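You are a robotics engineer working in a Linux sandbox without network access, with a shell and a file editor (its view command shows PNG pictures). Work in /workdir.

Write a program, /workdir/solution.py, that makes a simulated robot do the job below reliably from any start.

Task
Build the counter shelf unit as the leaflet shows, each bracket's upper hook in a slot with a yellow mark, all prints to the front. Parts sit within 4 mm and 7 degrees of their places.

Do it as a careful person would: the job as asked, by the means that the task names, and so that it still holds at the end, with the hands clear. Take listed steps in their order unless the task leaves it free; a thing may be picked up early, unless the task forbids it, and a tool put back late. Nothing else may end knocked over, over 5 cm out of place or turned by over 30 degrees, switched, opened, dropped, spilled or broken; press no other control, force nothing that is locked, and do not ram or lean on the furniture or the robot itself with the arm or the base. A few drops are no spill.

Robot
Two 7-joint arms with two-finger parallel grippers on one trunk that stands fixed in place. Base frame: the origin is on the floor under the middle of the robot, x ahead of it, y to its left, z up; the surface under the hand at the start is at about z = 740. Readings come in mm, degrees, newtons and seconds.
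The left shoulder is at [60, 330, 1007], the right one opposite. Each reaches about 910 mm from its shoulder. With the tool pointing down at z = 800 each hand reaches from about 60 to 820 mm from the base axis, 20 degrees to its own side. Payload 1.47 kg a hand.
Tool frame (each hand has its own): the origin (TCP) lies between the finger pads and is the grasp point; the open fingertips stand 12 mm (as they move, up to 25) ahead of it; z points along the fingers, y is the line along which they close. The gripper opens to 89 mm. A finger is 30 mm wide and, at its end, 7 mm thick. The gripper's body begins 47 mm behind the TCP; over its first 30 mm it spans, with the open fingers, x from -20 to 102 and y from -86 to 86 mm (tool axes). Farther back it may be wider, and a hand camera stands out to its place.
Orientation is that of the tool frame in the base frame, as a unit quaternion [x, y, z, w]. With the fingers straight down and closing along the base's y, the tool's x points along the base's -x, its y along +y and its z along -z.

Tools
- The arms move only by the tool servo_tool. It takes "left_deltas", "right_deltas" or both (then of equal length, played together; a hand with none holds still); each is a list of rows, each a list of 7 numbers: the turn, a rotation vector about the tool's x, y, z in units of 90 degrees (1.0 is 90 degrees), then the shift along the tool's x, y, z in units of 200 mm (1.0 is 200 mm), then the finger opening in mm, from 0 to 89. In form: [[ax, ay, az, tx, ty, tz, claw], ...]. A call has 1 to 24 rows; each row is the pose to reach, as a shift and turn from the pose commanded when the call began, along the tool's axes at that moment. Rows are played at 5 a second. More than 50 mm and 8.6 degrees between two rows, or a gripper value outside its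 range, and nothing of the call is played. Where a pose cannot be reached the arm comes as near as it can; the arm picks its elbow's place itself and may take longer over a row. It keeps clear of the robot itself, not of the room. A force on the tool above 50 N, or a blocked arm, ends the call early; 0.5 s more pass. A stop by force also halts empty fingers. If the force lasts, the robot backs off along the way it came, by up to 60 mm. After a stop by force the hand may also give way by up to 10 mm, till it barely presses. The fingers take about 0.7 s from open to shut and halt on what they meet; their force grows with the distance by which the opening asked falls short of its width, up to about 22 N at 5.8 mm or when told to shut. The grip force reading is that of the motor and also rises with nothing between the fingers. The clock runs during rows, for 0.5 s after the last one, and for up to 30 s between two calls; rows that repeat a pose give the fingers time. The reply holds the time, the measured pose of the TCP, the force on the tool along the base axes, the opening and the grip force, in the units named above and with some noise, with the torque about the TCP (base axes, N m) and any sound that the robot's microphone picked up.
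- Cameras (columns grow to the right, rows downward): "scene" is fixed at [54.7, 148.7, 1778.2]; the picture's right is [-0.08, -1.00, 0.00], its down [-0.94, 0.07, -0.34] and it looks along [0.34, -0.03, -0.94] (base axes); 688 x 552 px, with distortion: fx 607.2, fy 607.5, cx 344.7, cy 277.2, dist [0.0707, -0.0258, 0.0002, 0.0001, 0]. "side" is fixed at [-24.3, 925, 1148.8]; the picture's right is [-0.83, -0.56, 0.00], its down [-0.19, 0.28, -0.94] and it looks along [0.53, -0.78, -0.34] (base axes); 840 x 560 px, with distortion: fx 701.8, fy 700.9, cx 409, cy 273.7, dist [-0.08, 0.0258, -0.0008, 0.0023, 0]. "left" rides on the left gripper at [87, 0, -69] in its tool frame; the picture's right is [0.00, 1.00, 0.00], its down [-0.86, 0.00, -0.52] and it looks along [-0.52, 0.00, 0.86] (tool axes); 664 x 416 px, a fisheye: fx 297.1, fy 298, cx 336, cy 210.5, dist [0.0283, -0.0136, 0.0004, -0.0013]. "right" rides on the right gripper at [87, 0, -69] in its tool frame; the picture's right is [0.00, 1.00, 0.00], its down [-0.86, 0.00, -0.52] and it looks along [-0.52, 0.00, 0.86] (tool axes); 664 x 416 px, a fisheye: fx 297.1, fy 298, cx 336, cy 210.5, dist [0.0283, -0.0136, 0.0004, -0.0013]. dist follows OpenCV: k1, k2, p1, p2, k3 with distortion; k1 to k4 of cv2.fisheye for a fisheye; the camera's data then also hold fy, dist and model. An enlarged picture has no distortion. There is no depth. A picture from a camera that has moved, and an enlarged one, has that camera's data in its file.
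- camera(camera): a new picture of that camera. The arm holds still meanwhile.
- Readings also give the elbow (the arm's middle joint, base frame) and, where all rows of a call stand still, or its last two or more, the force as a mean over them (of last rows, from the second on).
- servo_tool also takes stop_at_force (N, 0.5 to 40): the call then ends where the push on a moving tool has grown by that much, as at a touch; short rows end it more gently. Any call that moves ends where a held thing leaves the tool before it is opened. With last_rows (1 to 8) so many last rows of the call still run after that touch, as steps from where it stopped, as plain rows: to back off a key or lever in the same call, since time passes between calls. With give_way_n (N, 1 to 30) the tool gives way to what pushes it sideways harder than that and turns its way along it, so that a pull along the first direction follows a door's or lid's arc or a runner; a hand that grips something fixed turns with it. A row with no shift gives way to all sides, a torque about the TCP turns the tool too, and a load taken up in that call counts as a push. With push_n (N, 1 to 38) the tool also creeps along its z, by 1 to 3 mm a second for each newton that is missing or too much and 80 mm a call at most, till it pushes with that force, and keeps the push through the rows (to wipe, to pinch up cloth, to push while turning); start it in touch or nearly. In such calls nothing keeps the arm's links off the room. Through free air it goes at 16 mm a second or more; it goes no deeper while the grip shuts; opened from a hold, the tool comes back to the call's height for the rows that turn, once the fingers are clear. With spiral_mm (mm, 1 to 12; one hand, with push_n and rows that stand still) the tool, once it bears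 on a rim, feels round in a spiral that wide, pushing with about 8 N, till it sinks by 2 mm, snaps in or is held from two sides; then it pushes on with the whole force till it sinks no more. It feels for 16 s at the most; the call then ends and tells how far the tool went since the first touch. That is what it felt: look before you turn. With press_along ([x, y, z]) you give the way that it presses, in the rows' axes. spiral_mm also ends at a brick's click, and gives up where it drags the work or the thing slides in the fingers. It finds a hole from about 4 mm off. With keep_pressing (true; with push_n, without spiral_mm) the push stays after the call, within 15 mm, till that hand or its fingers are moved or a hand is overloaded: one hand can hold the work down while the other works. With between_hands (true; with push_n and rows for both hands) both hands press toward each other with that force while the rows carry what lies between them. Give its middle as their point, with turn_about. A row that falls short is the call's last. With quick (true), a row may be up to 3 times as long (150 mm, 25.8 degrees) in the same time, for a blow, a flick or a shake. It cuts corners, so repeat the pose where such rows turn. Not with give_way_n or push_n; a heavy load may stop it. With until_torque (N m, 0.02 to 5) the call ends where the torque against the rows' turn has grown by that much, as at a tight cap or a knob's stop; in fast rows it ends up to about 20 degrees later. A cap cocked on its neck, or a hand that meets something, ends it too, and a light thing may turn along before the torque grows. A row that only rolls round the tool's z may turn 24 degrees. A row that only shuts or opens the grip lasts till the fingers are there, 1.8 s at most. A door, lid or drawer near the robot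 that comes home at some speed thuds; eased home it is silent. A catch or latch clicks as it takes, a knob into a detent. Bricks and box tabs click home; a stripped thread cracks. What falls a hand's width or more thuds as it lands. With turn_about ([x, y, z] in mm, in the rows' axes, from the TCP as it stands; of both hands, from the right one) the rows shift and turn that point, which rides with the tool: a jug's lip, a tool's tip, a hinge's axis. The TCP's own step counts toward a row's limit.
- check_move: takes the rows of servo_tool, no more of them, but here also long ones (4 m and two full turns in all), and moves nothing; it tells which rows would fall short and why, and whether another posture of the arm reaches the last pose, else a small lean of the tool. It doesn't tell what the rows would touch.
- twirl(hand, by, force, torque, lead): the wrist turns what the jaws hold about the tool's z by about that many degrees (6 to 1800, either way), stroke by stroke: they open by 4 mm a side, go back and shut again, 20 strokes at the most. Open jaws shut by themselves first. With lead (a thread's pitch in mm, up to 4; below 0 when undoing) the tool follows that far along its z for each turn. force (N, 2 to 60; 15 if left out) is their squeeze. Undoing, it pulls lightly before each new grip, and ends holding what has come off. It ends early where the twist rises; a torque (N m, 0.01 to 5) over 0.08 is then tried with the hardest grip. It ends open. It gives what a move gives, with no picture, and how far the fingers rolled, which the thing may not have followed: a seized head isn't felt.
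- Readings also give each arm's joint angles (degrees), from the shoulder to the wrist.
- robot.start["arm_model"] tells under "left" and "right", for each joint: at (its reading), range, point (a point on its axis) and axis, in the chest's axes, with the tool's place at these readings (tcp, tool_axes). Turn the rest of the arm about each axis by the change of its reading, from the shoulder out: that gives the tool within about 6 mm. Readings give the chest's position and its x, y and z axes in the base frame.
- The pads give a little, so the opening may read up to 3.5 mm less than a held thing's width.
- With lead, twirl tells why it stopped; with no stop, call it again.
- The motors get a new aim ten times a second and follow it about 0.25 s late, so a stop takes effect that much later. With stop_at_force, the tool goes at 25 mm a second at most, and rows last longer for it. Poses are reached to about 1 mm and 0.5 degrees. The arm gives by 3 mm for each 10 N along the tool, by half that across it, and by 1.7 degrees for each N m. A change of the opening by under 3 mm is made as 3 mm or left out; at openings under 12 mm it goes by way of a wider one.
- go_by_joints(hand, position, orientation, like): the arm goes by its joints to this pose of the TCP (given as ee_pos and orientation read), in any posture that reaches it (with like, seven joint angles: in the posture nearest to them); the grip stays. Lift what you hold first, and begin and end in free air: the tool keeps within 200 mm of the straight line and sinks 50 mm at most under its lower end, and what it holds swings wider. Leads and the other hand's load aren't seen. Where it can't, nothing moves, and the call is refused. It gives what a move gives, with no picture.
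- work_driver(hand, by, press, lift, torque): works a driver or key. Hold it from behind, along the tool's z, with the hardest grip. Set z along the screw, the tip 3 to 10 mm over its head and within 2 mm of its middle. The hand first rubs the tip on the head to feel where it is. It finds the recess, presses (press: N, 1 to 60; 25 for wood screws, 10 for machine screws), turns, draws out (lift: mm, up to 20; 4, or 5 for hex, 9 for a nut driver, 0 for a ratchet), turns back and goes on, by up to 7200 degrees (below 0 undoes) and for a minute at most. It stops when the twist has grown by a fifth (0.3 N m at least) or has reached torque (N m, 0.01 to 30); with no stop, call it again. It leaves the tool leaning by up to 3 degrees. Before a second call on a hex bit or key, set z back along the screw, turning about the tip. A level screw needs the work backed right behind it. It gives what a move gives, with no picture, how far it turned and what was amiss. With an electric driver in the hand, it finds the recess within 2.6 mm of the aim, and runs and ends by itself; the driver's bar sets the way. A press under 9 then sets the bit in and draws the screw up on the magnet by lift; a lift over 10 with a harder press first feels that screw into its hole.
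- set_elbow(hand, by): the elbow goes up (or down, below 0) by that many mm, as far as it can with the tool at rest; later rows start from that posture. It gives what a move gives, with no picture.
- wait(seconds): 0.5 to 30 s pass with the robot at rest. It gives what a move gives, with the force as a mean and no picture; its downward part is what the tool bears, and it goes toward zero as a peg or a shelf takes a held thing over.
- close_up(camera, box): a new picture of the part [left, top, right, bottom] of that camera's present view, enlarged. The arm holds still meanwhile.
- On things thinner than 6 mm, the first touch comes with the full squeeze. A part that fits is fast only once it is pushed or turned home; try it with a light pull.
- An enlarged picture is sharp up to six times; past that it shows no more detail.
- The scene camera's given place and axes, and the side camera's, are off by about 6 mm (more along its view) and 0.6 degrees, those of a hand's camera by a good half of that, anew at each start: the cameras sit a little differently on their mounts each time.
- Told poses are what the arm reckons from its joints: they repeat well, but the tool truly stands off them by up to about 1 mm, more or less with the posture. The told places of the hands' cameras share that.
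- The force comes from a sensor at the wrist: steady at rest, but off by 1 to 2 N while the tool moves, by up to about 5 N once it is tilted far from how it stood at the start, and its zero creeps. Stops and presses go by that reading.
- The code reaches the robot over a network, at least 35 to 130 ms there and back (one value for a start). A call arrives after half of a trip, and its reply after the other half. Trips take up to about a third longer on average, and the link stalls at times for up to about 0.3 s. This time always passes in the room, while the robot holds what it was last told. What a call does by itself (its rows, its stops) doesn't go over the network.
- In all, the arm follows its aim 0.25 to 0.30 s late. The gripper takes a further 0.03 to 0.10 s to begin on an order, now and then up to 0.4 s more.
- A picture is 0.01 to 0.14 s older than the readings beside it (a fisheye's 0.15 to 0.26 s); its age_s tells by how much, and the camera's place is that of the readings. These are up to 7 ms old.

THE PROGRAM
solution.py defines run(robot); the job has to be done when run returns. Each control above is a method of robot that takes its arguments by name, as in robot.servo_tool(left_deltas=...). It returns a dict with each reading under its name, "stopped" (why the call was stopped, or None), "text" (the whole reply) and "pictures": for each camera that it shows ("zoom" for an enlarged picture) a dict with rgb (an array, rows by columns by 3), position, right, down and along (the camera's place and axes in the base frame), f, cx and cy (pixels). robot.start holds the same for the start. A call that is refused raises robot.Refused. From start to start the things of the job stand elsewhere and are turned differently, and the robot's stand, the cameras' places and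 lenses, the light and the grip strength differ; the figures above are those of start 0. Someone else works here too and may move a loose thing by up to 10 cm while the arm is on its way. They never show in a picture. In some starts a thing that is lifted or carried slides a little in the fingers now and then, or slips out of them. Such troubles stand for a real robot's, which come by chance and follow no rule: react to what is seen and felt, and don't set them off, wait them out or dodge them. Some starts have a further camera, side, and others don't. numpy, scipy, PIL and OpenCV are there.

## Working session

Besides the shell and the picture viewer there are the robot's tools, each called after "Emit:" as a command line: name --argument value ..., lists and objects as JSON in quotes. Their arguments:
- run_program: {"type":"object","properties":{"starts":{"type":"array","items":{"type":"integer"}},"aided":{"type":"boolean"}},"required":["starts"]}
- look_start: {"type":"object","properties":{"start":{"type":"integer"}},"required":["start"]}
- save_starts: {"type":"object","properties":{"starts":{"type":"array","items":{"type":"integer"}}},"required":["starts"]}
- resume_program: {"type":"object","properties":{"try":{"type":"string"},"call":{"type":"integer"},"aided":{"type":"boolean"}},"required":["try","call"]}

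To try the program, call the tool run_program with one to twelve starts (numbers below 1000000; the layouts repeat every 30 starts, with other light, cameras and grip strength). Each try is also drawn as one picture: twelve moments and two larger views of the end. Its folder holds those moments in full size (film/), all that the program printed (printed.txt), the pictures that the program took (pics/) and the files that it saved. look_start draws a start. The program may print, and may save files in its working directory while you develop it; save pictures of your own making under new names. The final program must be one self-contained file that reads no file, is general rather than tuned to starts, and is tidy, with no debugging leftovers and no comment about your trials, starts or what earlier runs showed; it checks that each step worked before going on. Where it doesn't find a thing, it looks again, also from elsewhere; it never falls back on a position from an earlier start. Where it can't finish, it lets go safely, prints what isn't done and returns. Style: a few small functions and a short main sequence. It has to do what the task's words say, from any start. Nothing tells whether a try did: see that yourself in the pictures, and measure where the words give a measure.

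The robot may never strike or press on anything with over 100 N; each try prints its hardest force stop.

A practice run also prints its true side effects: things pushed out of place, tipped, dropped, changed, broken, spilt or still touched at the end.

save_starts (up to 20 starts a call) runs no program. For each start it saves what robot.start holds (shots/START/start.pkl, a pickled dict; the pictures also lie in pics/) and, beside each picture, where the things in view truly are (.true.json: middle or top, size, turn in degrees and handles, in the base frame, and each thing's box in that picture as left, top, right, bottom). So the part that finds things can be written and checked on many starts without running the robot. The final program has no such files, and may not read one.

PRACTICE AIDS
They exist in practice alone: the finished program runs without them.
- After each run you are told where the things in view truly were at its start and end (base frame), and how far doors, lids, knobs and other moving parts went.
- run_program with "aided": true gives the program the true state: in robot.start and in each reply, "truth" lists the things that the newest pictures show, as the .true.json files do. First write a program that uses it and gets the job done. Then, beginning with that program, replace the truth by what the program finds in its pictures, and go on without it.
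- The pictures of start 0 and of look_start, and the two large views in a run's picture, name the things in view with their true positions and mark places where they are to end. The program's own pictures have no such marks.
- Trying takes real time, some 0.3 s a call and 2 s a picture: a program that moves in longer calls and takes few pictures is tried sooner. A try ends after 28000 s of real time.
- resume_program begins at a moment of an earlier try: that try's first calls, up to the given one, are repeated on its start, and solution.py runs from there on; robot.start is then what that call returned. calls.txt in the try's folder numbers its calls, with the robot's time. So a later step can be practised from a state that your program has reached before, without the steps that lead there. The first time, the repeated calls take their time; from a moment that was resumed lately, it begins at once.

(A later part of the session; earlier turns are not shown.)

```bash
cd /workdir; cat src/i_work.py
```

```text
# ---------------------------------------------------------------- taking and setting

def refit(thing, views, others, spread):
    """Move a thing to where the views show it, if they take in its place at all."""
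    found = fit(thing, views, others, spread)
    note(thing, found, views)  #D
    if 0 < found.match < FOUND:
        thing.match = 0.0
        raise Lost(f"the {thing.kind} is not where it was")
    thing.pose = found.pose


def right_way_round(part, turns, views, others, spread):
    """Of the part turned in several ways, the one that suits the views and has its print where it belongs."""
    guesses = [Thing(part.kind, part.pose @ turn) for turn in turns]
    fits = [fit(guess, views, others, spread(guess)) for guess in guesses]
    print("  inspect", part.kind, [(round(t.match, 2), round(float(printed(t, views, others)), 2)) for t in fits])  #D
    return max(fits, key=lambda t: credit(t, views, others) + printed(t, views, others) + 0.02 * (t is fits[0]))


def inspect(bench, part):
    """Look at a loose part from both sides and settle how it lies and which way round it is."""
    def best_way(guess):
        turns = flips(part.kind)
        if at_rest(guess):
            turns = turns[:len(turns) // 2]
        elif len(symmetries(part.kind)) > 1:
            turns = [max(turns, key=lambda turn: (guess.pose @ turn)[2, 2])]
        return right_way_round(guess, turns, views, others, lambda t: leeway(t, 4, 10 if t.kind == "upright" else 2))

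    views, others = bench.close_ups(part), hiders(part, bench.things())
    found = best_way(part)
    if not at_rest(part) or found.match < FOUND + 0.08:
        puzzled = best_way(puzzle_out(part, views, others, 12))
        found = puzzled if puzzled.match > FOUND + 0.13 * at_rest(part) else found
    part.pose = found.pose
    refit(part, views, others, leeway(part, 1, 1))
    if part.kind == "upright":
        part.marks = yellowness(part, views, others)
    part.inspected = True


def seize(bench, hand, part, grasp):
    """Bring the fingers round a part and shut them.  Gives the part's pose in the tool's frame."""
    def tool(back):
        return (levelled(part) if abs(part.pose[2, 1]) > 0.997 else part.pose) @ grasp.aim @ pose(z=-back)

    hand.claw, hand.grasp, others = grasp.claw, grasp, hiders(part, bench.things())
    bench.travel(hand, tool(70))
    refit(part, bench.peer(hand, part, part.corners()), others, leeway(part, 3, 1.5))
    hand.close_in(tool(grasp.depth + 15))
    refit(Thing(part.kind, part.pose), [hand.look(part.corners())], others, leeway(part, 0.7, 0.5))
    if hand.move(tool(4), 4, stop_at_force=6):
        hand.move(tool(-6 if grasp.depth < 10 else 0), 2, stop_at_force=5)
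    if norm(apply(inv(hand.pose), tool(0)[:3, 3]).clip((-9, -9, 0))) > 4:
        let_go(bench, hand, -hand.pose[:3, 2])
        raise Trouble(f"the fingers did not get round the {part.kind}")
    if hand.stopped and grasp.depth > 10:
        hand.move(hand.pose @ pose(z=fingertip(grasp.claw) - fingertip(grasp.width) - 1))
    hand.grip(0)
    off = vector(inv(hand.pose) @ tool(0)) * [1, 0, 1, 0, 1, 0]
    print("  gripped", hand.opening, hand.force, off)  #D
    if not -min(4, grasp.width / 2) < hand.opening - grasp.width < min(3, grasp.width / 2) + grasp.wedge:
        part.match = 0.0
        hand.mate.shunned.append(tool(0))
        let_go(bench, hand, -hand.pose[:3, 2])
        raise Lost(f"the {part.kind} is not between the fingers")
    return pose(*off) @ inv(grasp.pose)


def take(bench, hand, part, grasp):
    """Grip a loose part and lift it out.  One that had fallen has to be looked at again in the hand."""
    bench.park(hand.mate)
    hand.shunned.append(part.pose @ grasp.aim)
    held, start = seize(bench, hand, part, grasp), hand.pose
    bench.loose.remove(part)
    hand.load, part.inspected, part.pose = part, at_rest(part) or not grasps_anyhow(part.kind), held
    rises = [pose(z=up) @ hand.pose for up in range(50, 320, 15)]
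    clear = rises[np.argmax(crowding(hand, rises, apply(held, skin(part.shape.boxes)), bench.relief()) < 3)]
    if not hand.move(clear, 4, stop_at_force=12) and hand.stopped or grasp.width + 2.2 < hand.opening < 9:
        hand.move(start, 4, stop_at_force=5)
        let_go(bench, hand, -hand.pose[:3, 2])
        raise Lost(f"the {part.kind} did not come free")
    hand.shunned.pop()


def slide(bench, part):
    """If a fallen plate is hard to grip, draw it under the fingertips to a better spot.  Tells whether it did."""
    if not (plan := choose_slide(bench, part)):
        return False
    hand, tool, shift, outcome = plan
    hand.claw, legs = 0.0, int(norm(shift) / 40) + 1
    hand.shunned.append(tool)
    bench.go(hand, pose(z=60) @ tool)
    hand.close_in(pose(z=25) @ tool)
    hand.shift((0, 0, -45), 2, stop_at_force=3)
    for _ in range(legs):
        hand.shift(shift / legs, 4, push_n=4, press_along=(-hand.pose[2, :3]).tolist(), stop_at_force=15)
    print("  slid", (hand.pose - tool)[:3, 3], hand.force)  #D
    part.pose = outcome
    bench.withdraw(hand, UP, 50)
    inspect(bench, part)
    return True


def let_go(bench, hand, way):
    hand.load = None
    hand.grip(hand.grasp.claw)
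    bench.withdraw(hand, way, hand.grasp.depth + 25)


def slack(hand, stiff):
    """How far a load may have slid in the fingers, in its own axes; stiff is what the pads allow."""
    pinched = np.abs(hand.load.pose[1, :3]) > 0.7
    return np.r_[np.where(pinched, stiff, 1.6), np.where(pinched, 0.9, 0.7 * stiff)]


def in_fingers(hand, views):
    """What a hand holds as the views show it: slid a little or, failing that, swung round between the pads."""
    found, spread = locate(hand.held()[0], views, [], slack(hand, 0.6)), slack(hand, 0.6)
    if found.match < FOUND:
        swings = [pose(z=10, ry=angle) for angle in range(-90, 91, 10)] + [pose(z=10, rx=angle) for angle in range(-45, 46, 10)]
        guesses = [Thing(found.kind, hand.pose @ swing @ pose(z=-10) @ hand.load.pose) for swing in swings]
        found = max((fit(guess, views, [], 5 * spread) for guess in guesses), key=lambda t: credit(t, views, []))
    return found


def hand_over(bench, giver, seat):
    """Let the other hand look at the part and, if it has to be held otherwise, take it over."""
    if not (plan := choose_takeover(bench, giver, seat)):
        lay_down(bench, giver)
        raise Lost(f"the {seat.kind} has to be taken anew")
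    taker, (grasp, giver.load.pose, place) = giver.mate, plan
    bench.go(giver, place)
    taker.claw, part = grasp.claw, giver.held()[0]
    bench.travel(taker, part.pose @ grasp.pose @ pose(z=-130))
    views = bench.peer(taker, part, part.corners(25), (80, 120))
    turns = flips(part.kind)[:4 if part.kind in ("fence", "bracket") else 1]
    found = right_way_round(in_fingers(giver, views), turns, views, [], lambda t: leeway(t, 1, 1))
    note(part, found, views, "shown")  #D
    if found.match < FOUND:
        raise Trouble(f"the {part.kind} is not to be seen in the fingers")
    giver.load.pose, giver.load.inspected = inv(giver.pose) @ found.pose, True
    fitting = [load for _, _, load in takeovers(part.kind, giver.load.pose, giver.grasp.claw, [(0, grasp)])]
    as_thought = norm(found.corners() - part.corners(), axis=1).max() < 35 and fitting and np.allclose(fitting[0], giver.load.pose)
    if as_thought and not ready(bench, giver, seat):
        giver.load.pose = seize(bench, taker, found, grasp)
        taker.load = giver.load
        let_go(bench, giver, -giver.pose[:3, 2])


def watch(bench, hand, seat):
    """See with the other hand how the part lies in the fingers, against its carriers; whether it has slid or turned."""
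    part, things = hand.held()[0], bench.things()
    view = hand.mate.look(np.vstack([part.corners(8), *map(seat.focus, seat.carriers)]))
    fits = [fit(c, [view], [part, *hiders(c, things)], (2, 2, 2, 0.05, 0.05, 0.05)) for c in seat.carriers]
    for c, found in zip(seat.carriers, fits):  #D
        note(c, found, [view], "ref")  #D
    errors = [found.middle() - c.middle() for c, found in zip(seat.carriers, fits) if found.match > FOUND]
    view.tool = pose(*-np.sum(errors, 0) / len(errors)) @ view.tool if errors else view.tool
    lifts = [up for up in (20, -8, -16, -24) if part.kind == "upright" and seat.reached(hand)[2] + up > -8]
    found = locate(part, [view], things, slack(hand, 0.03), lifts)
    note(part, found, [view], "held")  #D
    hand.load.inspected = not 0 < found.match < FOUND - 0.07
    moved = found.match > FOUND and norm(found.corners() - part.corners(), axis=1).max() > 1.6
    if moved:
        hand.load.pose = inv(hand.pose) @ found.pose
    return moved


def ready(bench, hand, seat):
    """Whether the hand holds its part firmly, in a known way, and so that it can set it."""
    cost, _ = setting_cost(hand, seat, hand.load.pose, hand.grasp.claw, bench.relief())
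    return hand.load.inspected and cost < np.inf and purchase(seat.kind, hand.load.pose) > 120


def line_up(hand, seat):
    """Close in on the mouth of a seat in short steps, each of which takes out some of the sideways error."""
    mouth, out = seat.way[1, :3], unit(seat.way[0, :3] - seat.way[1, :3])
    hand.close_in(seat.tool(hand.load.pose, seat.way[1] + np.r_[14 * out, 0]), hand.load.pose[:3, 3])
    for gap in (10, 7, 4.5, 2, 0):
        off = mouth + gap * out - seat.reached(hand)
        if not seat.nudge(hand, 0.45 * off + 0.55 * (off @ out) * out, 1.5, 2.5):
            break
    print("   at", seat.reached(hand))  #D


def advance(hand, seat, last, stop):
    """Bring the load along one leg of a seat's way.  Where it meets a rim, tap round for the gap."""
    def left():
        return (stop[:3] - seat.reached(hand)) @ way

    way = unit(stop[:3] - last[:3])
    across, least, taps = np.linalg.svd(way[None])[2][1:], np.inf, 0
    while left() > 0 and taps < 8:
        if seat.nudge(hand, way * min(left(), 13), 1.0, 2.5) and left() > 1.5:
            seat.nudge(hand, way * left(), 4 if left() > 40 else 1.5, 5)
        print("  felt", stop, "at", seat.reached(hand), hand.force)  #D
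        if left() < 3.5 - min(stop[2], 0):
            break
        if left() < least - 2.5:
            least, middle, taps = left(), seat.reached(hand), 0
        taps += 1
        aside = 0.8 * taps ** 0.5 * np.array([np.cos(2.4 * taps), np.sin(2.4 * taps)])
        seat.nudge(hand, -2 * way, 2, 7)
        seat.nudge(hand, (aside + across @ (middle - seat.reached(hand))) @ across, 2, 4)
    return taps < 8


def feel_in(hand, seat):
    """Follow the seat's way in by touch, as far as the load goes."""
    for last, stop in zip(seat.way[1:], seat.way[2:]):
        if stop[3] != last[3]:
            pivot = seat.pose() @ pose(*seat.reached(hand))
            hand.move(pivot @ pose(ry=stop[3] - last[3]) @ inv(pivot) @ hand.pose, stop_at_force=7)
        if not advance(hand, seat, last, stop):
            break


def draw_out(hand, seat):
    for last, stop in zip(seat.way[::-1], seat.way[-2::-1]):
        advance(hand, seat, last, stop)


def hooked(hand, seat):
    """Whether a bracket stands a light pull."""
    held = not seat.nudge(hand, (-7, 0, 0), 1.0, 3.5)
    print("  pulled", held, seat.reached(hand))  #D
    seat.nudge(hand, (-seat.reached(hand)[0], 0, 0), 1.5, 3.5)
    return held


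def present(bench, hand, seat):
    """Bring the load before its seat and measure the carriers anew: past the load or, failing that, with the other hand."""
    bench.go(hand, seat.tool(hand.load.pose, seat.way[0]))
    for carrier in seat.carriers:
        others, spread = hiders(carrier, bench.things()), Seat.SPREADS[carrier.kind]
        views = bench.peer(hand, carrier, seat.focus(carrier))
        hidden = 0 < fit(carrier, views, others, spread).match < FOUND
        refit(carrier, bench.close_ups(carrier) if hidden else views, others, spread)
        if hidden:
            bench.go(hand, seat.tool(hand.load.pose, seat.way[0]))


def put(bench, hand, seat):
    """Set what the hand holds into its seat, and let go only once it is seen to be home."""
    hand.load.pose = setting_cost(hand, seat, hand.load.pose, hand.grasp.claw, bench.relief())[1]
    present(bench, hand, seat)
    bench.post_watcher(hand, [seat.tool(hand.load.pose, stop) for stop in seat.way[[0, 1, -1]]])
    for _ in range(4):
        watch(bench, hand, seat)
        if not ready(bench, hand, seat):
            raise Trouble(f"the {seat.kind} has slid too far in the fingers")
        line_up(hand, seat)
        if not watch(bench, hand, seat):
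            feel_in(hand, seat)
            watch(bench, hand, seat)
            if np.all(np.abs(seat.reached(hand) - seat.end[:3]) < (4, 4, 3.5)) and (seat.kind != "bracket" or hooked(hand, seat)):
                break
        draw_out(hand, seat)
    else:
        raise Trouble(f"the {seat.name} does not go in")
    part, part.pose, part.match = hand.load, seat.pose(), 0.0
    bench.loose.append(part)
    let_go(bench, hand, UP)
    bench.park(hand.mate)
    if not accept(bench, seat, bench.peer(hand, part, part.corners())):
        raise Lost(f"the {seat.name} is not in its place")


def accept(bench, seat, views):
    """Count a seat as filled if the views show a part home in it."""
    found = seat.seen(views, [t for t in bench.things() if not seat.holds(t)])
    if found.match > FOUND:
        found.marks = next((t.marks for t in bench.loose if seat.holds(t)), found.marks)
        bench.loose = [t for t in bench.loose if not seat.holds(t)]
        bench.built.append(found)
        seat.part = found
    return seat.part is not None


def fetch(bench, seat):
    """Get a part for the seat into a hand, looked over and held so that it can be set."""
    for part in [t for t in bench.loose if t.kind == seat.kind] * 3:
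        if not bench.holder():
            slide(bench, part)
    while not bench.holder():
        part, hand, grasp = choose(bench, seat)
        if part.inspected:
            take(bench, hand, part, grasp)
        else:
            inspect(bench, part)
    for _ in range(5):
        if ready(bench, bench.holder(), seat):
            return bench.holder()
        hand_over(bench, bench.holder(), seat)
    raise Trouble(f"the {seat.kind} is not held so that it can be set")


def draw_near(bench):
    """If the base stands too far off for the hands, drag it nearer by its front channel, as far as there is room."""
    def remoteness(shift):
        return min(norm((apply(base.pose, (side * POST, 0, 0)) + shift - hand.shoulder)[:2]) for hand in bench.hands for side in SIDES)

    def cost(hand, grasp):
        return taking_cost(hand, base, grasp, relief) + taking_cost(hand, Thing("base", pose(*shift) @ base.pose), grasp, relief)

    base, relief = bench.built[0], Relief(bench.loose + bench.fixed, bench.area, TABLE, None)
    track = np.linspace(0.4, 1, 4)[:, None, None]
    footprint = apply(base.pose, skin([box(129, (-118, 20), (12, 12))], 3))
    shifts = [s for s in np.mgrid[-120:1:5, -60:61:5, :1].reshape(3, -1).T if relief.crowding(footprint + track * s).max() <= 2]
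    shift = min(shifts, key=lambda s: max(remoteness(s), 600) + 0.2 * norm(s), default=np.zeros(3))
    if remoteness(0) > max(640, remoteness(shift) + 12):
        grasps = [Grasp(pose(0, -104.9, 34.8), 12, side, lean, 10.3, 12) for side in (0, 180) for lean in range(-30, 31, 10)]
        hand, grasp = min(itertools.product(bench.hands, grasps), key=lambda plan: cost(*plan))
        bench.park(hand.mate)
        seize(bench, hand, base, grasp)
        hand.shift(shift + 4 * unit(shift), 6, stop_at_force=38)
        print("  dragged", shift, hand.pose[:3, 3], hand.force, hand.opening)  #D
        hand.shift(-4 * unit(shift))
        let_go(bench, hand, UP)
        for thing in bench.built:
            thing.pose = pose(*shift) @ thing.pose
        follow_base(bench, bench.overview())
        print("  base", vector(base.pose))  #D


def recover(bench, seat, trouble):
    """Draw the hands back after a trouble.  If something has gone astray, find out where everything is now."""
    for hand in bench.hands:
        hand.shunned += [] if isinstance(trouble, Lost) else [hand.pose]
    bench.retreat()
    if isinstance(trouble, Lost):
        look_round(bench, [])
        if not seat.part and (seat.kind in bench.missing(PARTS) or any(map(seat.holds, bench.loose))):
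            accept(bench, seat, bench.close_ups(seat.filled()))
        for part in [t for t in bench.loose if t.kind == seat.kind and not at_rest(t)]:
            inspect(bench, part)


def fill(bench, seat):
    """Fill a seat; after any trouble, recover and try again."""
    trouble = None
    for hand in bench.hands:
        hand.shunned = []
    for _ in range(12):
        try:
            if trouble:
                recover(bench, seat, trouble)
            if len(bench.built) <= 3 and not bench.holder():
                draw_near(bench)
            if not seat.part:
                put(bench, fetch(bench, seat), seat)
            if trouble and bench.missing(PARTS):
                look_round(bench, [])
            return
        except Trouble as caught:
            print(f"{seat.name}: {caught}")
            trouble = caught
    raise Trouble(f"the {seat.name} could not be set")


def lay_down(bench, hand):
    """Lower what a hand holds onto a free spot of the table and let go of it."""
    low = apply(hand.pose, hand.points())[:, 2].min()
    relief, start = bench.relief(hand), frame((0, 0, hand.pose[2, 3] - low + TABLE + 26), hand.pose[:3, :3].T)
    spots = RANDOM.uniform((relief.brink + 50, -400, 0, 0, 0, -180), (750, 560, 0, 0, 0, 180), (6000, 6))
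    poses = np.array([pose(*spot) @ start for spot in spots])
    poses = poses[(strain(hand, poses) < 0.9) & (np.abs(hand.posture(poses)[4]) < 175)]
    bench.go(hand, poses[np.argmin([crowding(hand, tool, hand.points(), relief) + strain(hand, tool) for tool in poses])])
    hand.shift((0, 0, -60), 3, stop_at_force=4)
    let_go(bench, hand, UP)
```

```bash
cd /workdir; sed -n 274,344p src/f_find.py; cat src/j_job.py
```

```text
def puzzle_out(part, views, others, rounds):
    """The pose of a part that lies anyhow, by fits from a guess that is lowered, turned over and jolted at random."""
    middle, places = pose(*part.shape.bounds.mean(0)), [pose(z=-drop) @ part.pose for drop in (0, 12, 24)]
    part = Thing(part.kind, part.pose)
    for jolt in np.minimum(range(rounds), 1):
        fits = [fit(Thing(part.kind, place), views, others, scope(part, 7)) for place in places]
        part = max([part, *fits], key=lambda t: credit(t, views, others))
        places = [part.pose @ flip @ middle @ pose(*jolt * RANDOM.normal(size=6) * scope(part, 7)) @ inv(middle)
                  for flip in flips(part.kind)]
    return part


def find_strays(views, kind, cue, count, known, outset):
    """Things of a kind that lie anyhow and show a cue, with their merits.  The outset is the views and things from before the work."""
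    def alike(other):
        return other in (kind, "leaflet") or cue == kind and unit(np.array(TINTS[other])) @ unit(np.array(TINTS[kind])) > 0.7

    atlases = [Atlas(pictures, cue, [t for t in things if alike(t.kind)]) for pictures, things in ((views, known), outset)]
    bearers, found = [t for t in known if t.kind != "leaflet"], []
    relief = Relief(bearers, apply(pose(550, 100), rim(450, 800, 0))[:, 0], TABLE, None)
    for score, guess in stray_guesses(*atlases, kind, relief, count + 7):
        if score > 0.2:
            thing = puzzle_out(guess, nearest_views(views, guess, 5), known, 2)
            found.append((thing.match + 0.6 * score - 0.13 - sunk(thing, known), thing))
            print("   stray", kind, cue, "%.2f %.2f" % (score, thing.match), guess.middle().round(), thing.middle().round())  #D
    return found


def find_leaflet(views, base, known):
    seeds = [pose(base.middle()[0] + x, base.middle()[1] + y, TABLE, rz=-90) for x in (130, 180, 230) for y in (-70, 0, 70)]
    views = sorted(views, key=lambda v: norm(v.camera()[:3, 3] - seeds[4][:3, 3]))[:3]
    return max((fit(Thing("leaflet", seed), views, known, (25, 20, 1, 0.3, 0.3, 3)) for seed in seeds), key=lambda t: t.match)


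# The face that carries a print or marks: its points along the part, across it, and half the part's thickness
FACES = {"fence": (np.arange(-92, 92, 0.7), np.arange(18, 28.5, 0.7), 1.5),
         "header": (np.arange(-110, 110, 0.7), np.arange(25, 65, 0.7), 2.0),
         "upright": (np.arange(50, 225, 0.7), np.arange(-8, 8.1, 0.7), 10.0)}


def face_colours(thing, view, others):
    """The log colours of a thing's front in a picture, and which of them show."""
    along, across, half = FACES[thing.kind]
    x, z = np.meshgrid(along, across)[::-1 if thing.kind == "upright" else 1]
    points = apply(thing.pose, np.dstack([x, np.full_like(x, -half), z]))
    seen = view.sees(points.reshape(-1, 3), [thing, *others]).reshape(x.shape)
    facing = unit(thing.middle() - view.camera()[:3, 3]) @ thing.pose[:3, 1]
    colours = cv2.GaussianBlur(view.sample(view.rgb, view.project(points)), (0, 0), 1.3)
    return np.log(colours + 0.05 * np.median(view.rgb) + 2), seen & (facing > 0.2)


def printed(thing, views, others):
    """Above zero if the pictures show a print or marks where the thing should have them, below if they show none."""
    strengths = []
    for view in views if thing.kind in FACES else ():
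        colours, seen = face_colours(thing, view, others)
        if seen.mean() > 0.4:
            strengths.append(np.percentile(norm(colours - cv2.blur(colours, (35, 1)), axis=-1)[seen], 90))
    return 1.5 * np.clip(np.mean(strengths) - 0.26, -0.2, 0.2) if strengths else 0.0


def yellowness(post, views, others):
    """How yellow the front of an upright shows round each slot."""
    marks = [post.marks]
    for colours, seen in (face_colours(post, view, others) for view in views):
        yellow = colours @ [0.5, 0.5, -1]
        yellow = (yellow - np.median(yellow)) * seen
        marks.append([np.percentile(yellow[:, np.abs(FACES["upright"][0] - z) < 9], 85) for z in SLOTS])
    return np.max(marks, 0)

# ---------------------------------------------------------------- the job

def marked_slots(bench, posts):
    """The heights of the two slots with a yellow mark.  If these have not shown yet, the uprights are looked at again."""
    for post in (None, *posts):
        if post:
            post.marks = yellowness(post, bench.close_ups(post), hiders(post, bench.things()))
        marked = SLOTS[np.maximum(posts[0].marks, posts[1].marks) > 0.7]
        if len(marked) == 2:
            return marked
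    raise Trouble("the two yellow marks are not to be seen")


def leaflet(bench):
    """The seats in the leaflet's order; each is worked out once those before it are filled."""
    def drop(depth):
        return [(0, 0, depth + 28, 0), (0, 0, depth + 3, 0), (0, 0, -4, 0)]

    base = bench.built[0]
    sockets = [Seat(f"{name} upright", [base], pose(side * POST, 0, FLOOR), drop(35))
               for side, name in zip(SIDES, ("left", "right"))]
    yield from sockets
    yield Seat("bottom fence", [base], pose(0, -104.9, 23), drop(12))
    posts = [seat.part for seat in sockets]
    for name, depth, end in (("lower", 197, 20), ("upper", 100, -4)):
        way = [(0, 0, depth + up, 1.6) for up in (30, 6, -20)] + [(0, 0, end, 0)]
        yield Seat(f"{name} panel", posts, pose(z=-depth), way, POST_TOP)
    for name, slot in zip(("lower", "upper"), marked_slots(bench, posts)):
        for side, post in zip(("left", "right"), posts):
            way = [(-38, 0, 7.4, 1), (-11, 0, 7.4, 1), (2, 0, 7.4, 1), (2, 0, -4, 1)]       # tip up, so that the heel clears the slot
            yield Seat(f"{name} {side} bracket", [post], pose(0, -10, 5.8, rz=90), way, slot)
        shelf = Seat(f"{name} shelf", posts, pose(0, -57.7, -6.2), [(0, -20, 38, 0), (0, 0, 15, 0), (0, 0, -4, 0)], slot)
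        yield shelf
        yield Seat(f"{name} fence", [shelf.part], pose(0, -40.9, 17.4), drop(13))
        for side, x in (("left", -35), ("right", 35)):
            yield Seat(f"{name} {side} divider", [shelf.part], pose(x, 2.5, 18, rz=90), drop(12))
    yield Seat("header", posts, pose(z=-12), drop(12), POST_TOP)


def stand_down(bench):
    """Lay down what is still held and take the hands away."""
    try:
        bench.retreat()
        if bench.holder():
            lay_down(bench, bench.holder())
            bench.retreat()
    except Trouble as trouble:
        print(f"The hands could not be cleared: {trouble}.")


def run(robot):
    bench = Bench(robot)
    begin(bench)  #D
    try:
        take_stock(bench)
        for seat in leaflet(bench):
            mark(bench, seat)  #D
            fill(bench, seat)
        print("The shelf unit is built.")
    except Trouble as trouble:
        left = collections.Counter(PARTS) - collections.Counter(t.kind for t in bench.built)
        print(f"Not done, as {trouble}. Still to be set: {', '.join(f'{n} x {kind}' for kind, n in left.items())}.")
    stand_down(bench)
```

```bash
cd /workdir; cat src/h_grasp.py
```

```text
# ---------------------------------------------------------------- grasps and seats

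class Grasp:
    """Fingers that straddle a part from a point on its border, their lowest corner that deep.

    They may come at it rolled about their width; the part then swings into line as they shut."""

    def __init__(self, border, depth, side, lean, width, play, cost=0.0, roll=0):
        tip = border @ tool_pose((0, 0, 15 * abs(np.sin(np.radians(lean))) - depth), side, lean)
        self.pose, self.depth, self.width = tip @ pose(z=-fingertip(width)), depth, width
        self.aim = tip @ pose(z=-depth / 2, rx=roll) @ pose(z=depth / 2 - fingertip(width))
        self.wedge = depth * abs(np.sin(np.radians(roll)))
        self.claw, self.cost = min(round(width + play + self.wedge), 89), cost + abs(lean) / 25 + abs(roll) / 15


@functools.cache
def grasps_from_above(kind):
    """The grasps with which a part is best set into its place."""
    top = SHAPES[kind].bounds[1, 2]
    if kind == "upright":
        return [Grasp(pose(z=top), 48, side, lean, 34 if side % 180 else 20, 26, 0.5 * bool(side % 180))
                for side in (0, 90, 180, 270) for lean in range(-30, 61, 10)]
    if kind == "shelf":
        return [Grasp(pose(0, y, 30), 14, side, lean, 80, 9, -y / 20)
                for y in (0, -8, -15) for side in (90, 270) for lean in range(-20, 21, 5)]
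    depths, middle, shifts, steepest = {
        "fence": ([13], 0, (0, 20, 45), 20), "divider": ([19], 0, (0, 10), 40), "bracket": ([20], -48, (0, 12), 40),
        "panel": ([38, 29, 20, 14], 0, (0, 20, 40, 55, 66), 45), "header": ([38], 0, (0, 20, 40, 60), 40)}[kind]
    return sound(kind, [Grasp(pose(middle + x, 0, top), depth, side, lean, 4 if kind == "header" else 3, 13 if depths[0] < 25 else 20,
                              abs(x) / 25 + (depths[0] - depth) / 6)
                        for depth in depths for x in {*shifts, *np.negative(shifts)} for side in (0, 180)
                        for lean in range(-steepest, steepest + 1, 5)])


@functools.cache
def grasps_anyhow(kind):
    """Further grasps for a part that lies down: across its width, and round any stretch of its border."""
    if kind == "shelf":
        return []
    if kind == "upright":
        return [Grasp(pose(z=z, rz=turn) @ pose(y=-10, rx=90), 19, side, lean, 20 if turn % 180 else 34, 20, abs(z - 116) / 60, roll)
                for z in (70, 116, 160) for turn in range(0, 360, 90) for side in (90, 270)
                for lean in (-30, 0, 30) for roll in (-25, 0, 25)]
    (x0, y0, z0), (x1, y1, z1) = SHAPES[kind].boxes[0] if kind == "header" else SHAPES[kind].bounds
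    middle, half, thick = pose((x0 + x1) / 2, 0, (z0 + z1) / 2), np.array([x1 - x0, z1 - z0]) / 2, y1 - y0
    grasps = []
    for edge in range(4):
        length, reach = half if edge % 2 == 0 else half[::-1]
        axes = middle @ pose(ry=90 * edge)
        outline = apply(inv(axes), SHAPES[kind].edges[:, 0])
        for x in np.linspace(12 - length, length - 12, int(length / 8) + 1) if reach < 36 else ():
            across = outline[np.abs(outline[:, 0] - x) < 15, 2]
            centre, width = axes @ pose(x, 0, (across.min() + across.max()) / 2), round(np.ptp(across), 1)
            grasps += [Grasp(centre @ pose(rz=over) @ pose(y=y0, rx=90), thick, 0, 0, width, 12, abs(x) / 60 + abs(2 * reach - width) / 8)
                       for over in (0, 180)]
        for x, depth, side, lean, roll in itertools.product(np.linspace(-length, length, int(length / 15) + 2), (14, 26), (0, 180),
                                                           (-45, -20, 0, 20, 45), (-45, -25, 0, 25, 45)):
            grasps.append(Grasp(axes @ pose(x, 0, reach), depth, side, lean, thick, 14, abs(x) / 90 + (26 - depth) / 12, roll))
    return sound(kind, grasps)


def sound(kind, grasps):
    """Those grasps in which the pads get a good hold and the rest of the hand stays clear of the part."""
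    body = skin(SHAPES[kind].boxes, 5)
    return [grasp for grasp in grasps if purchase(kind, inv(grasp.pose)) > 200
            and gaps(apply(inv(grasp.aim), body), np.vstack([BODY, finger_boxes(grasp.claw)])).min() > 3]


@functools.cache
def face_points(kind):
    return skin(SHAPES[kind].boxes, 3)


def purchase(kind, load):
    """About how many square mm of a part, given in the tool's frame, lie between the pads."""
    x, _, z = apply(load, face_points(kind)).T
    return 4 * np.sum((np.abs(x) < 15) & (np.abs(z - 7) < 18.5))


def symmetries(kind):
    """The ways round in which a part is just the same."""
    return flips(kind) if kind in ("panel", "divider") else [np.eye(4)]


class Seat:
    """A part's place: a pose over one carrier or between two.

    The way in lists x, y, z and cant from that pose: where the hand waits, the mouth, any corners, and the end.
    It ends a little below home, to be felt, or above it if the part is to slide down the rest by itself."""

    SPREADS = {"base": (1.5, 1.5, 0.8, 0.1, 0.1, 0.4), "upright": (1.2, 1.2, 0.8, 0.5, 0.5, 1.2), "shelf": (2, 2, 2, 1.5, 0.6, 0.7),
               "panel": (1.5, 1.5, 3, 0.6, 0.6, 0.5), "header": (2, 2, 3, 1.5, 1, 0.6), "bracket": (1.5, 1.5, 3, 2, 2, 3),
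               "fence": (2, 1.5, 3, 2, 1, 0.6), "divider": (2, 1.5, 3, 2, 2, 1.5)}

    def __init__(self, name, carriers, offset, way, height=0.0):
        self.name, self.kind, self.carriers, self.offset, self.height = name, name.split()[-1], carriers, offset, height
        self.way, self.part = np.array(way, float), None
        self.end = np.array([0, 0, max(way[-1][2], 0), 0])

    def pose(self):
        points = [apply(t.pose, (0, 0, self.height)) for t in self.carriers]
        along = points[1] - points[0] if len(points) > 1 else self.carriers[0].pose[:3, 0]
        return pose(*np.mean(points, 0), rz=heading(along)) @ self.offset

    def filled(self):
        return Thing(self.kind, self.pose())

    def holds(self, thing):
        return thing.kind == self.kind and distance(thing, self.filled()) < 12

    def seen(self, views, things):
        """The part in the seat as the views show it, with no match at all if it is not home."""
        found = fit(self.filled(), views, hiders(self.filled(), things), self.SPREADS[self.kind])
        note(self.filled(), found, views, "seated")  #D
        found.match *= bool(np.all(np.abs(vector(inv(self.pose()) @ found.pose)) < (6, 4, 4, 6, 4, 4)))
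        return found

    def tool(self, load, stop):
        """The tool's pose that brings a load, given in the tool's frame, to a stop on the way."""
        return self.pose() @ pose(*stop[:3], ry=stop[3]) @ inv(load)

    def reached(self, hand):
        """The shift from the seat at which the hand holds its load."""
        return apply(inv(self.pose()), hand.held()[0].pose[:3, 3])

    def nudge(self, hand, by, step, force):
        """Shift the load along the seat's axes; False if it meets something."""
        return hand.shift(self.pose()[:3, :3] @ by, step, stop_at_force=force)

    def focus(self, carrier):
        """The corners of the space in which the part meets a carrier."""
        if carrier.kind == "upright":
            return apply(carrier.pose, list(itertools.product((-25, 25), (-25, 25), (self.height - 50, self.height + 15))))
        return self.filled().corners(25)


# ---------------------------------------------------------------- choosing hands and grasps

def burden(hand, poses, claw, relief):
    """The cost of holding the hand at these poses: high if it only just can, infinite if it cannot."""
    if (effort := strain(hand, poses).max()) > 1.08 or (tight := crowding(hand, poses, bare_hand(claw), relief).max()) == 4:
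        return np.inf
    spin, broken = np.abs(hand.posture(poses)[4]).max(), crowding(hand, poses, bare_hand(claw, 45), relief).max()
    offsets = [vector(inv(bad) @ poses[0]) for bad in hand.shunned]
    shun = sum(5 * np.exp(-norm(off / [90, 90, 90, 20, 20, 20]) ** 2) + 5 * np.exp(-norm(off[:3] / 15) ** 2) for off in offsets)
    return 3 * effort ** 3 + (0, 0.2, 1.5, 9, 9)[broken] + max(0, spin - 150) / 30 + shun + 20 * (effort > 1 or tight == 3)


def taking_cost(hand, part, grasp, relief):
    tool = part.pose @ grasp.aim
    if tool[2, 2] > -0.1:
        return np.inf
    sag = (norm((part.middle() - tool[:3, 3])[:2]) / 45) ** 3 * (part.kind == "upright")
    ledge = 2 * max(0, -relief.headroom(apply(tool, bare_hand(grasp.claw, -1)))[1].min()) ** 1.5 if grasp.depth < 10 else 0
    way = [tool, tool @ pose(z=-30), tool @ pose(z=-70), pose(z=70) @ tool]
    return grasp.cost + sag + ledge + burden(hand, way, grasp.claw, relief)


def setting_cost(hand, seat, load, claw, relief):
    """The cost of setting a load, given in the tool's frame, and that load named the better way round for it."""
    def cost(named):
        poses = [seat.tool(named, stop) for stop in (seat.end, *seat.way[:-1], (0, 0, 45, 0))]
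        return burden(hand, poses, claw, relief) if poses[0][2, 2] < 0.1 else np.inf

    return min(((cost(load @ turn), load @ turn) for turn in symmetries(seat.kind)), key=lambda option: option[0])


def settings(bench, seat, relief):
    """For each hand, the grasps from above with which it can set a part, cheapest first."""
    costs = {hand: [(setting_cost(hand, seat, inv(grasp.pose), grasp.claw, relief)[0], grasp) for grasp in grasps_from_above(seat.kind)]
             for hand in bench.hands}
    return {hand: sorted((c for c in options if c[0] < np.inf), key=lambda c: c[0] + c[1].cost) for hand, options in costs.items()}


def takeovers(kind, load, claw, options):
    """Of grasps with their costs, those that leave room for a hand that holds the load; with the load named to suit."""
    giver = np.vstack([BODY, finger_boxes(claw)])
    for (cost, grasp), turn in itertools.product(options, symmetries(kind)):
        tool = load @ turn @ grasp.pose
        if tool[2, 2] < 0.53 and norm(tool[:3, 3]) > 30:
            passes = (pose(z=ahead) @ tool @ pose(z=-back) for ahead, back in ((0, 0), (0, 25), (0, 55), (25, 0), (55, 0)))
            if all(gaps(apply(place, bare_hand(grasp.claw, -1)), giver).min() > 5 for place in passes):
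                yield cost + grasp.cost, grasp, load @ turn


def meeting(giver, tool, claw, relief):
    """An easy pose for the giver, at which the other hand can come to a pose in the giver's frame; None if there is none."""
    poses = np.tile(np.eye(4), (4000, 1, 1))
    poses[:, :3, :3], poses[:, :3, 3] = Rotation.random(4000, RANDOM).as_matrix(), RANDOM.uniform((330, -90, 1000), (540, 90, 1200), (4000, 3))
    arms = (giver, poses), (giver.mate, poses @ tool), (giver.mate, poses @ tool @ pose(z=-130))
    costs = sum(strain(hand, path) + (np.abs(hand.posture(path)[4]) / 150) ** 4 + 0.5 * path[:, 2, 2] for hand, path in arms)
    heels = [(path @ pose(z=-247))[:, 1, 3] for _, path in arms]
    for k in np.argsort(costs + 9 * (giver.side * (heels[0] - heels[1]) < 200))[:60]:
        if all(strain(hand, path[k])[0] < 0.8 and not crowding(hand, path[k], points, relief)[0]
               for (hand, path), points in zip(arms, (giver.points(), *[np.vstack([bare_hand(claw), 2 * LIMB])] * 2))):
            return poses[k]
    return None


def onward_cost(hand, seat, grasp, relief, options):
    """The cost of getting a part from a grasp into its seat: directly, or by way of the other hand."""
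    load = inv(grasp.pose)
    twice = 8 if grasps_anyhow(seat.kind) else np.inf
    handed = next(takeovers(seat.kind, load, grasp.claw, options[hand.mate][:150]), (twice,))[0] + 4
    return min(handed, setting_cost(hand, seat, load, grasp.claw, relief)[0] + 2)


def choose(bench, seat):
    """The part, hand and grasp that get a seat filled most easily.  A part that has fallen goes first."""
    parts = sorted((t for t in bench.loose if t.kind == seat.kind), key=at_rest)
    whole = bench.relief(without=next((part for part in parts if not at_rest(part)), None))
    options, plans = settings(bench, seat, whole), []
    if not any(options.values()):
        raise Trouble(f"the place of the {seat.name} is out of reach")
    for part in parts:
        relief, extra = bench.relief(without=part), 30 * at_rest(part)
        plans += [(extra + cost + taking_cost(hand, part, grasp, relief), part, hand, grasp)
                  for hand in bench.hands for cost, grasp in options[hand]]
        if min((plan[0] for plan in plans), default=np.inf) > extra + 12:
            takes = [(taking_cost(hand, part, grasp, relief), hand, grasp)
                     for hand in bench.hands for grasp in grasps_from_above(seat.kind) + grasps_anyhow(seat.kind)]
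            plans += [(extra + cost + onward_cost(hand, seat, grasp, whole, options), part, hand, grasp)
                      for cost, hand, grasp in sorted(takes, key=lambda take: take[0])[:25] if cost < np.inf]
    cost, *plan = min(plans, key=lambda plan: plan[0], default=(np.inf,))
    if cost == np.inf:
        raise Lost(f"no {seat.kind} is within reach")
    print(" plan", plan[1].name, round(cost, 1), vector(plan[2].pose), plan[2].claw, plan[2].wedge)  #D
    return plan


def levelled(part):
    """The pose of a plate that lies down, once it is turned level about its middle."""
    normal, middle = part.pose[:3, 1] * np.sign(part.pose[2, 1]), part.middle()
    return pose(*middle, *unit(np.cross(normal, UP)) * np.degrees(np.arccos(min(normal[2], 1)))) @ pose(*-middle) @ part.pose


def slides(part, relief):
    """The level shifts that are open to a plate that lies down, shortest first, each with the pose in which it then lies flat."""
    normal, middle, points, flat = part.pose[:3, 1], part.middle(), face(part), levelled(part)
    shifts = np.array([[far * pose(rz=way)[:3, 0] for way in range(0, 360, 15)] for far in range(0, 220, 5)])
    tracks = points + (shifts - np.multiply.outer(shifts @ normal / normal[2], UP))[:, :, None]
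    hits = (relief.headroom(tracks.clip((0, -np.inf, TABLE)))[0] < -2.5).sum(-1)
    free = np.logical_and.accumulate(hits <= hits[0] + 1) & (middle[0] + shifts[..., 0] > relief.brink + 15)
    points, core = face(Thing(part.kind, flat)), middle + skin([box(8, 8, 0)])
    for shift in shifts[2::2][free[2::2]]:
        ground = middle[2] - relief.headroom(core + shift)[0].max()
        if middle[2] - relief.headroom(points + shift)[0].min() < ground + 2:
            yield shift, Thing(part.kind, pose(*shift[:2], ground + 1.5 - middle[2]) @ flat)


def overhang(part, x, relief):
    """How far a spot along a plate that lies down is beyond whatever bears the plate."""
    points = face(part)
    room, along = relief.headroom(points)[0], (points - part.middle()) @ part.pose[:3, 0]
    borne = along[room < max(room.min(), 1.5) + 3]
    return max(0, borne.min() + 8 - x, x + 8 - borne.max())


def choose_press(bench, part, outcome, shift, relief):
    """The cost, hand and tool pose with which shut fingertips draw a plate along most easily."""
    length, plans = np.ptp(part.shape.bounds[:, 0]), []
    for hand, x, side, lean in itertools.product(bench.hands, length * np.linspace(-0.35, 0.35, 7), range(0, 360, 90), (-25, 0, 25)):
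        cost = abs(x) / 30 + (overhang(part, x, relief) + overhang(outcome, x, relief)) / 4
        press = Grasp(pose(*part.middle() + x * part.pose[:3, 0] + 4 * UP), 0, heading(part.pose[:3, 0]) + side, lean, 0, 0, cost)
        poses = [pose(*share * shift + up * UP) @ press.pose for share, up in ((0, 0), (0, 60), (0.3, 0), (0.6, 0), (1, 0), (1, 60))]
        plans.append((press.cost + burden(hand, poses, 0, relief), hand, press.pose))
    return min(plans, key=lambda plan: plan[0])


def choose_slide(bench, part):
    """For a fallen plate that is hard to grip where it lies: hand, tool pose, shift and outcome of a slide that helps; or None."""
    def gripping(thing, grasps):
        hemmed_in = np.mean(relief.headroom(face(thing))[-1] < -26)
        return min(50 + 40 * hemmed_in, *(taking_cost(hand, thing, grasp, relief) for hand in bench.hands for grasp in grasps))

    if at_rest(part) or part.kind in ("upright", "shelf") or abs(part.pose[2, 1]) < 0.65:
        return None
    relief, grasps, plan = bench.relief(without=part), grasps_anyhow(part.kind), None
    flatwise = [g for g in grasps if abs(g.aim[1, 2]) > 0.7 and g.depth < 20 and np.abs(g.aim[:3, 0]).max() > 0.99]
    best = gripping(part, grasps + grasps_from_above(part.kind)) - 7
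    for shift, outcome in slides(part, relief):
        if norm(shift) / 30 < best and (cost := norm(shift) / 30 + gripping(outcome, flatwise)) < best:
            effort, *press = choose_press(bench, part, outcome, shift, relief)
            if cost + effort / 4 < best:
                best, plan = cost + effort / 4, (*press, shift, outcome.pose)
    print(" slide", round(best, 1), plan and (plan[0].name, vector(plan[1]), plan[2], vector(plan[3])))  #D
    return plan


def choose_takeover(bench, giver, seat):
    """A grasp for the other hand to set the part with or to give it back with, the load named to suit, and the meeting; or None."""
    relief = bench.relief()
    options = settings(bench, seat, relief)

    def with_return():
        for grasp in sorted((g for g in grasps_anyhow(seat.kind) + grasps_from_above(seat.kind) if not g.wedge), key=lambda g: g.cost):
            for _, _, load in takeovers(seat.kind, giver.load.pose, giver.grasp.claw, [(0, grasp)]):
                if onward_cost(giver.mate, seat, grasp, relief, options) < 12:
                    yield 0, grasp, load

    for _, grasp, load in itertools.chain(takeovers(seat.kind, giver.load.pose, giver.grasp.claw, options[giver.mate]), with_return()):
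        place = meeting(giver, load @ grasp.pose, grasp.claw, relief)
        if place is not None:
            return grasp, load, place
    return None
```

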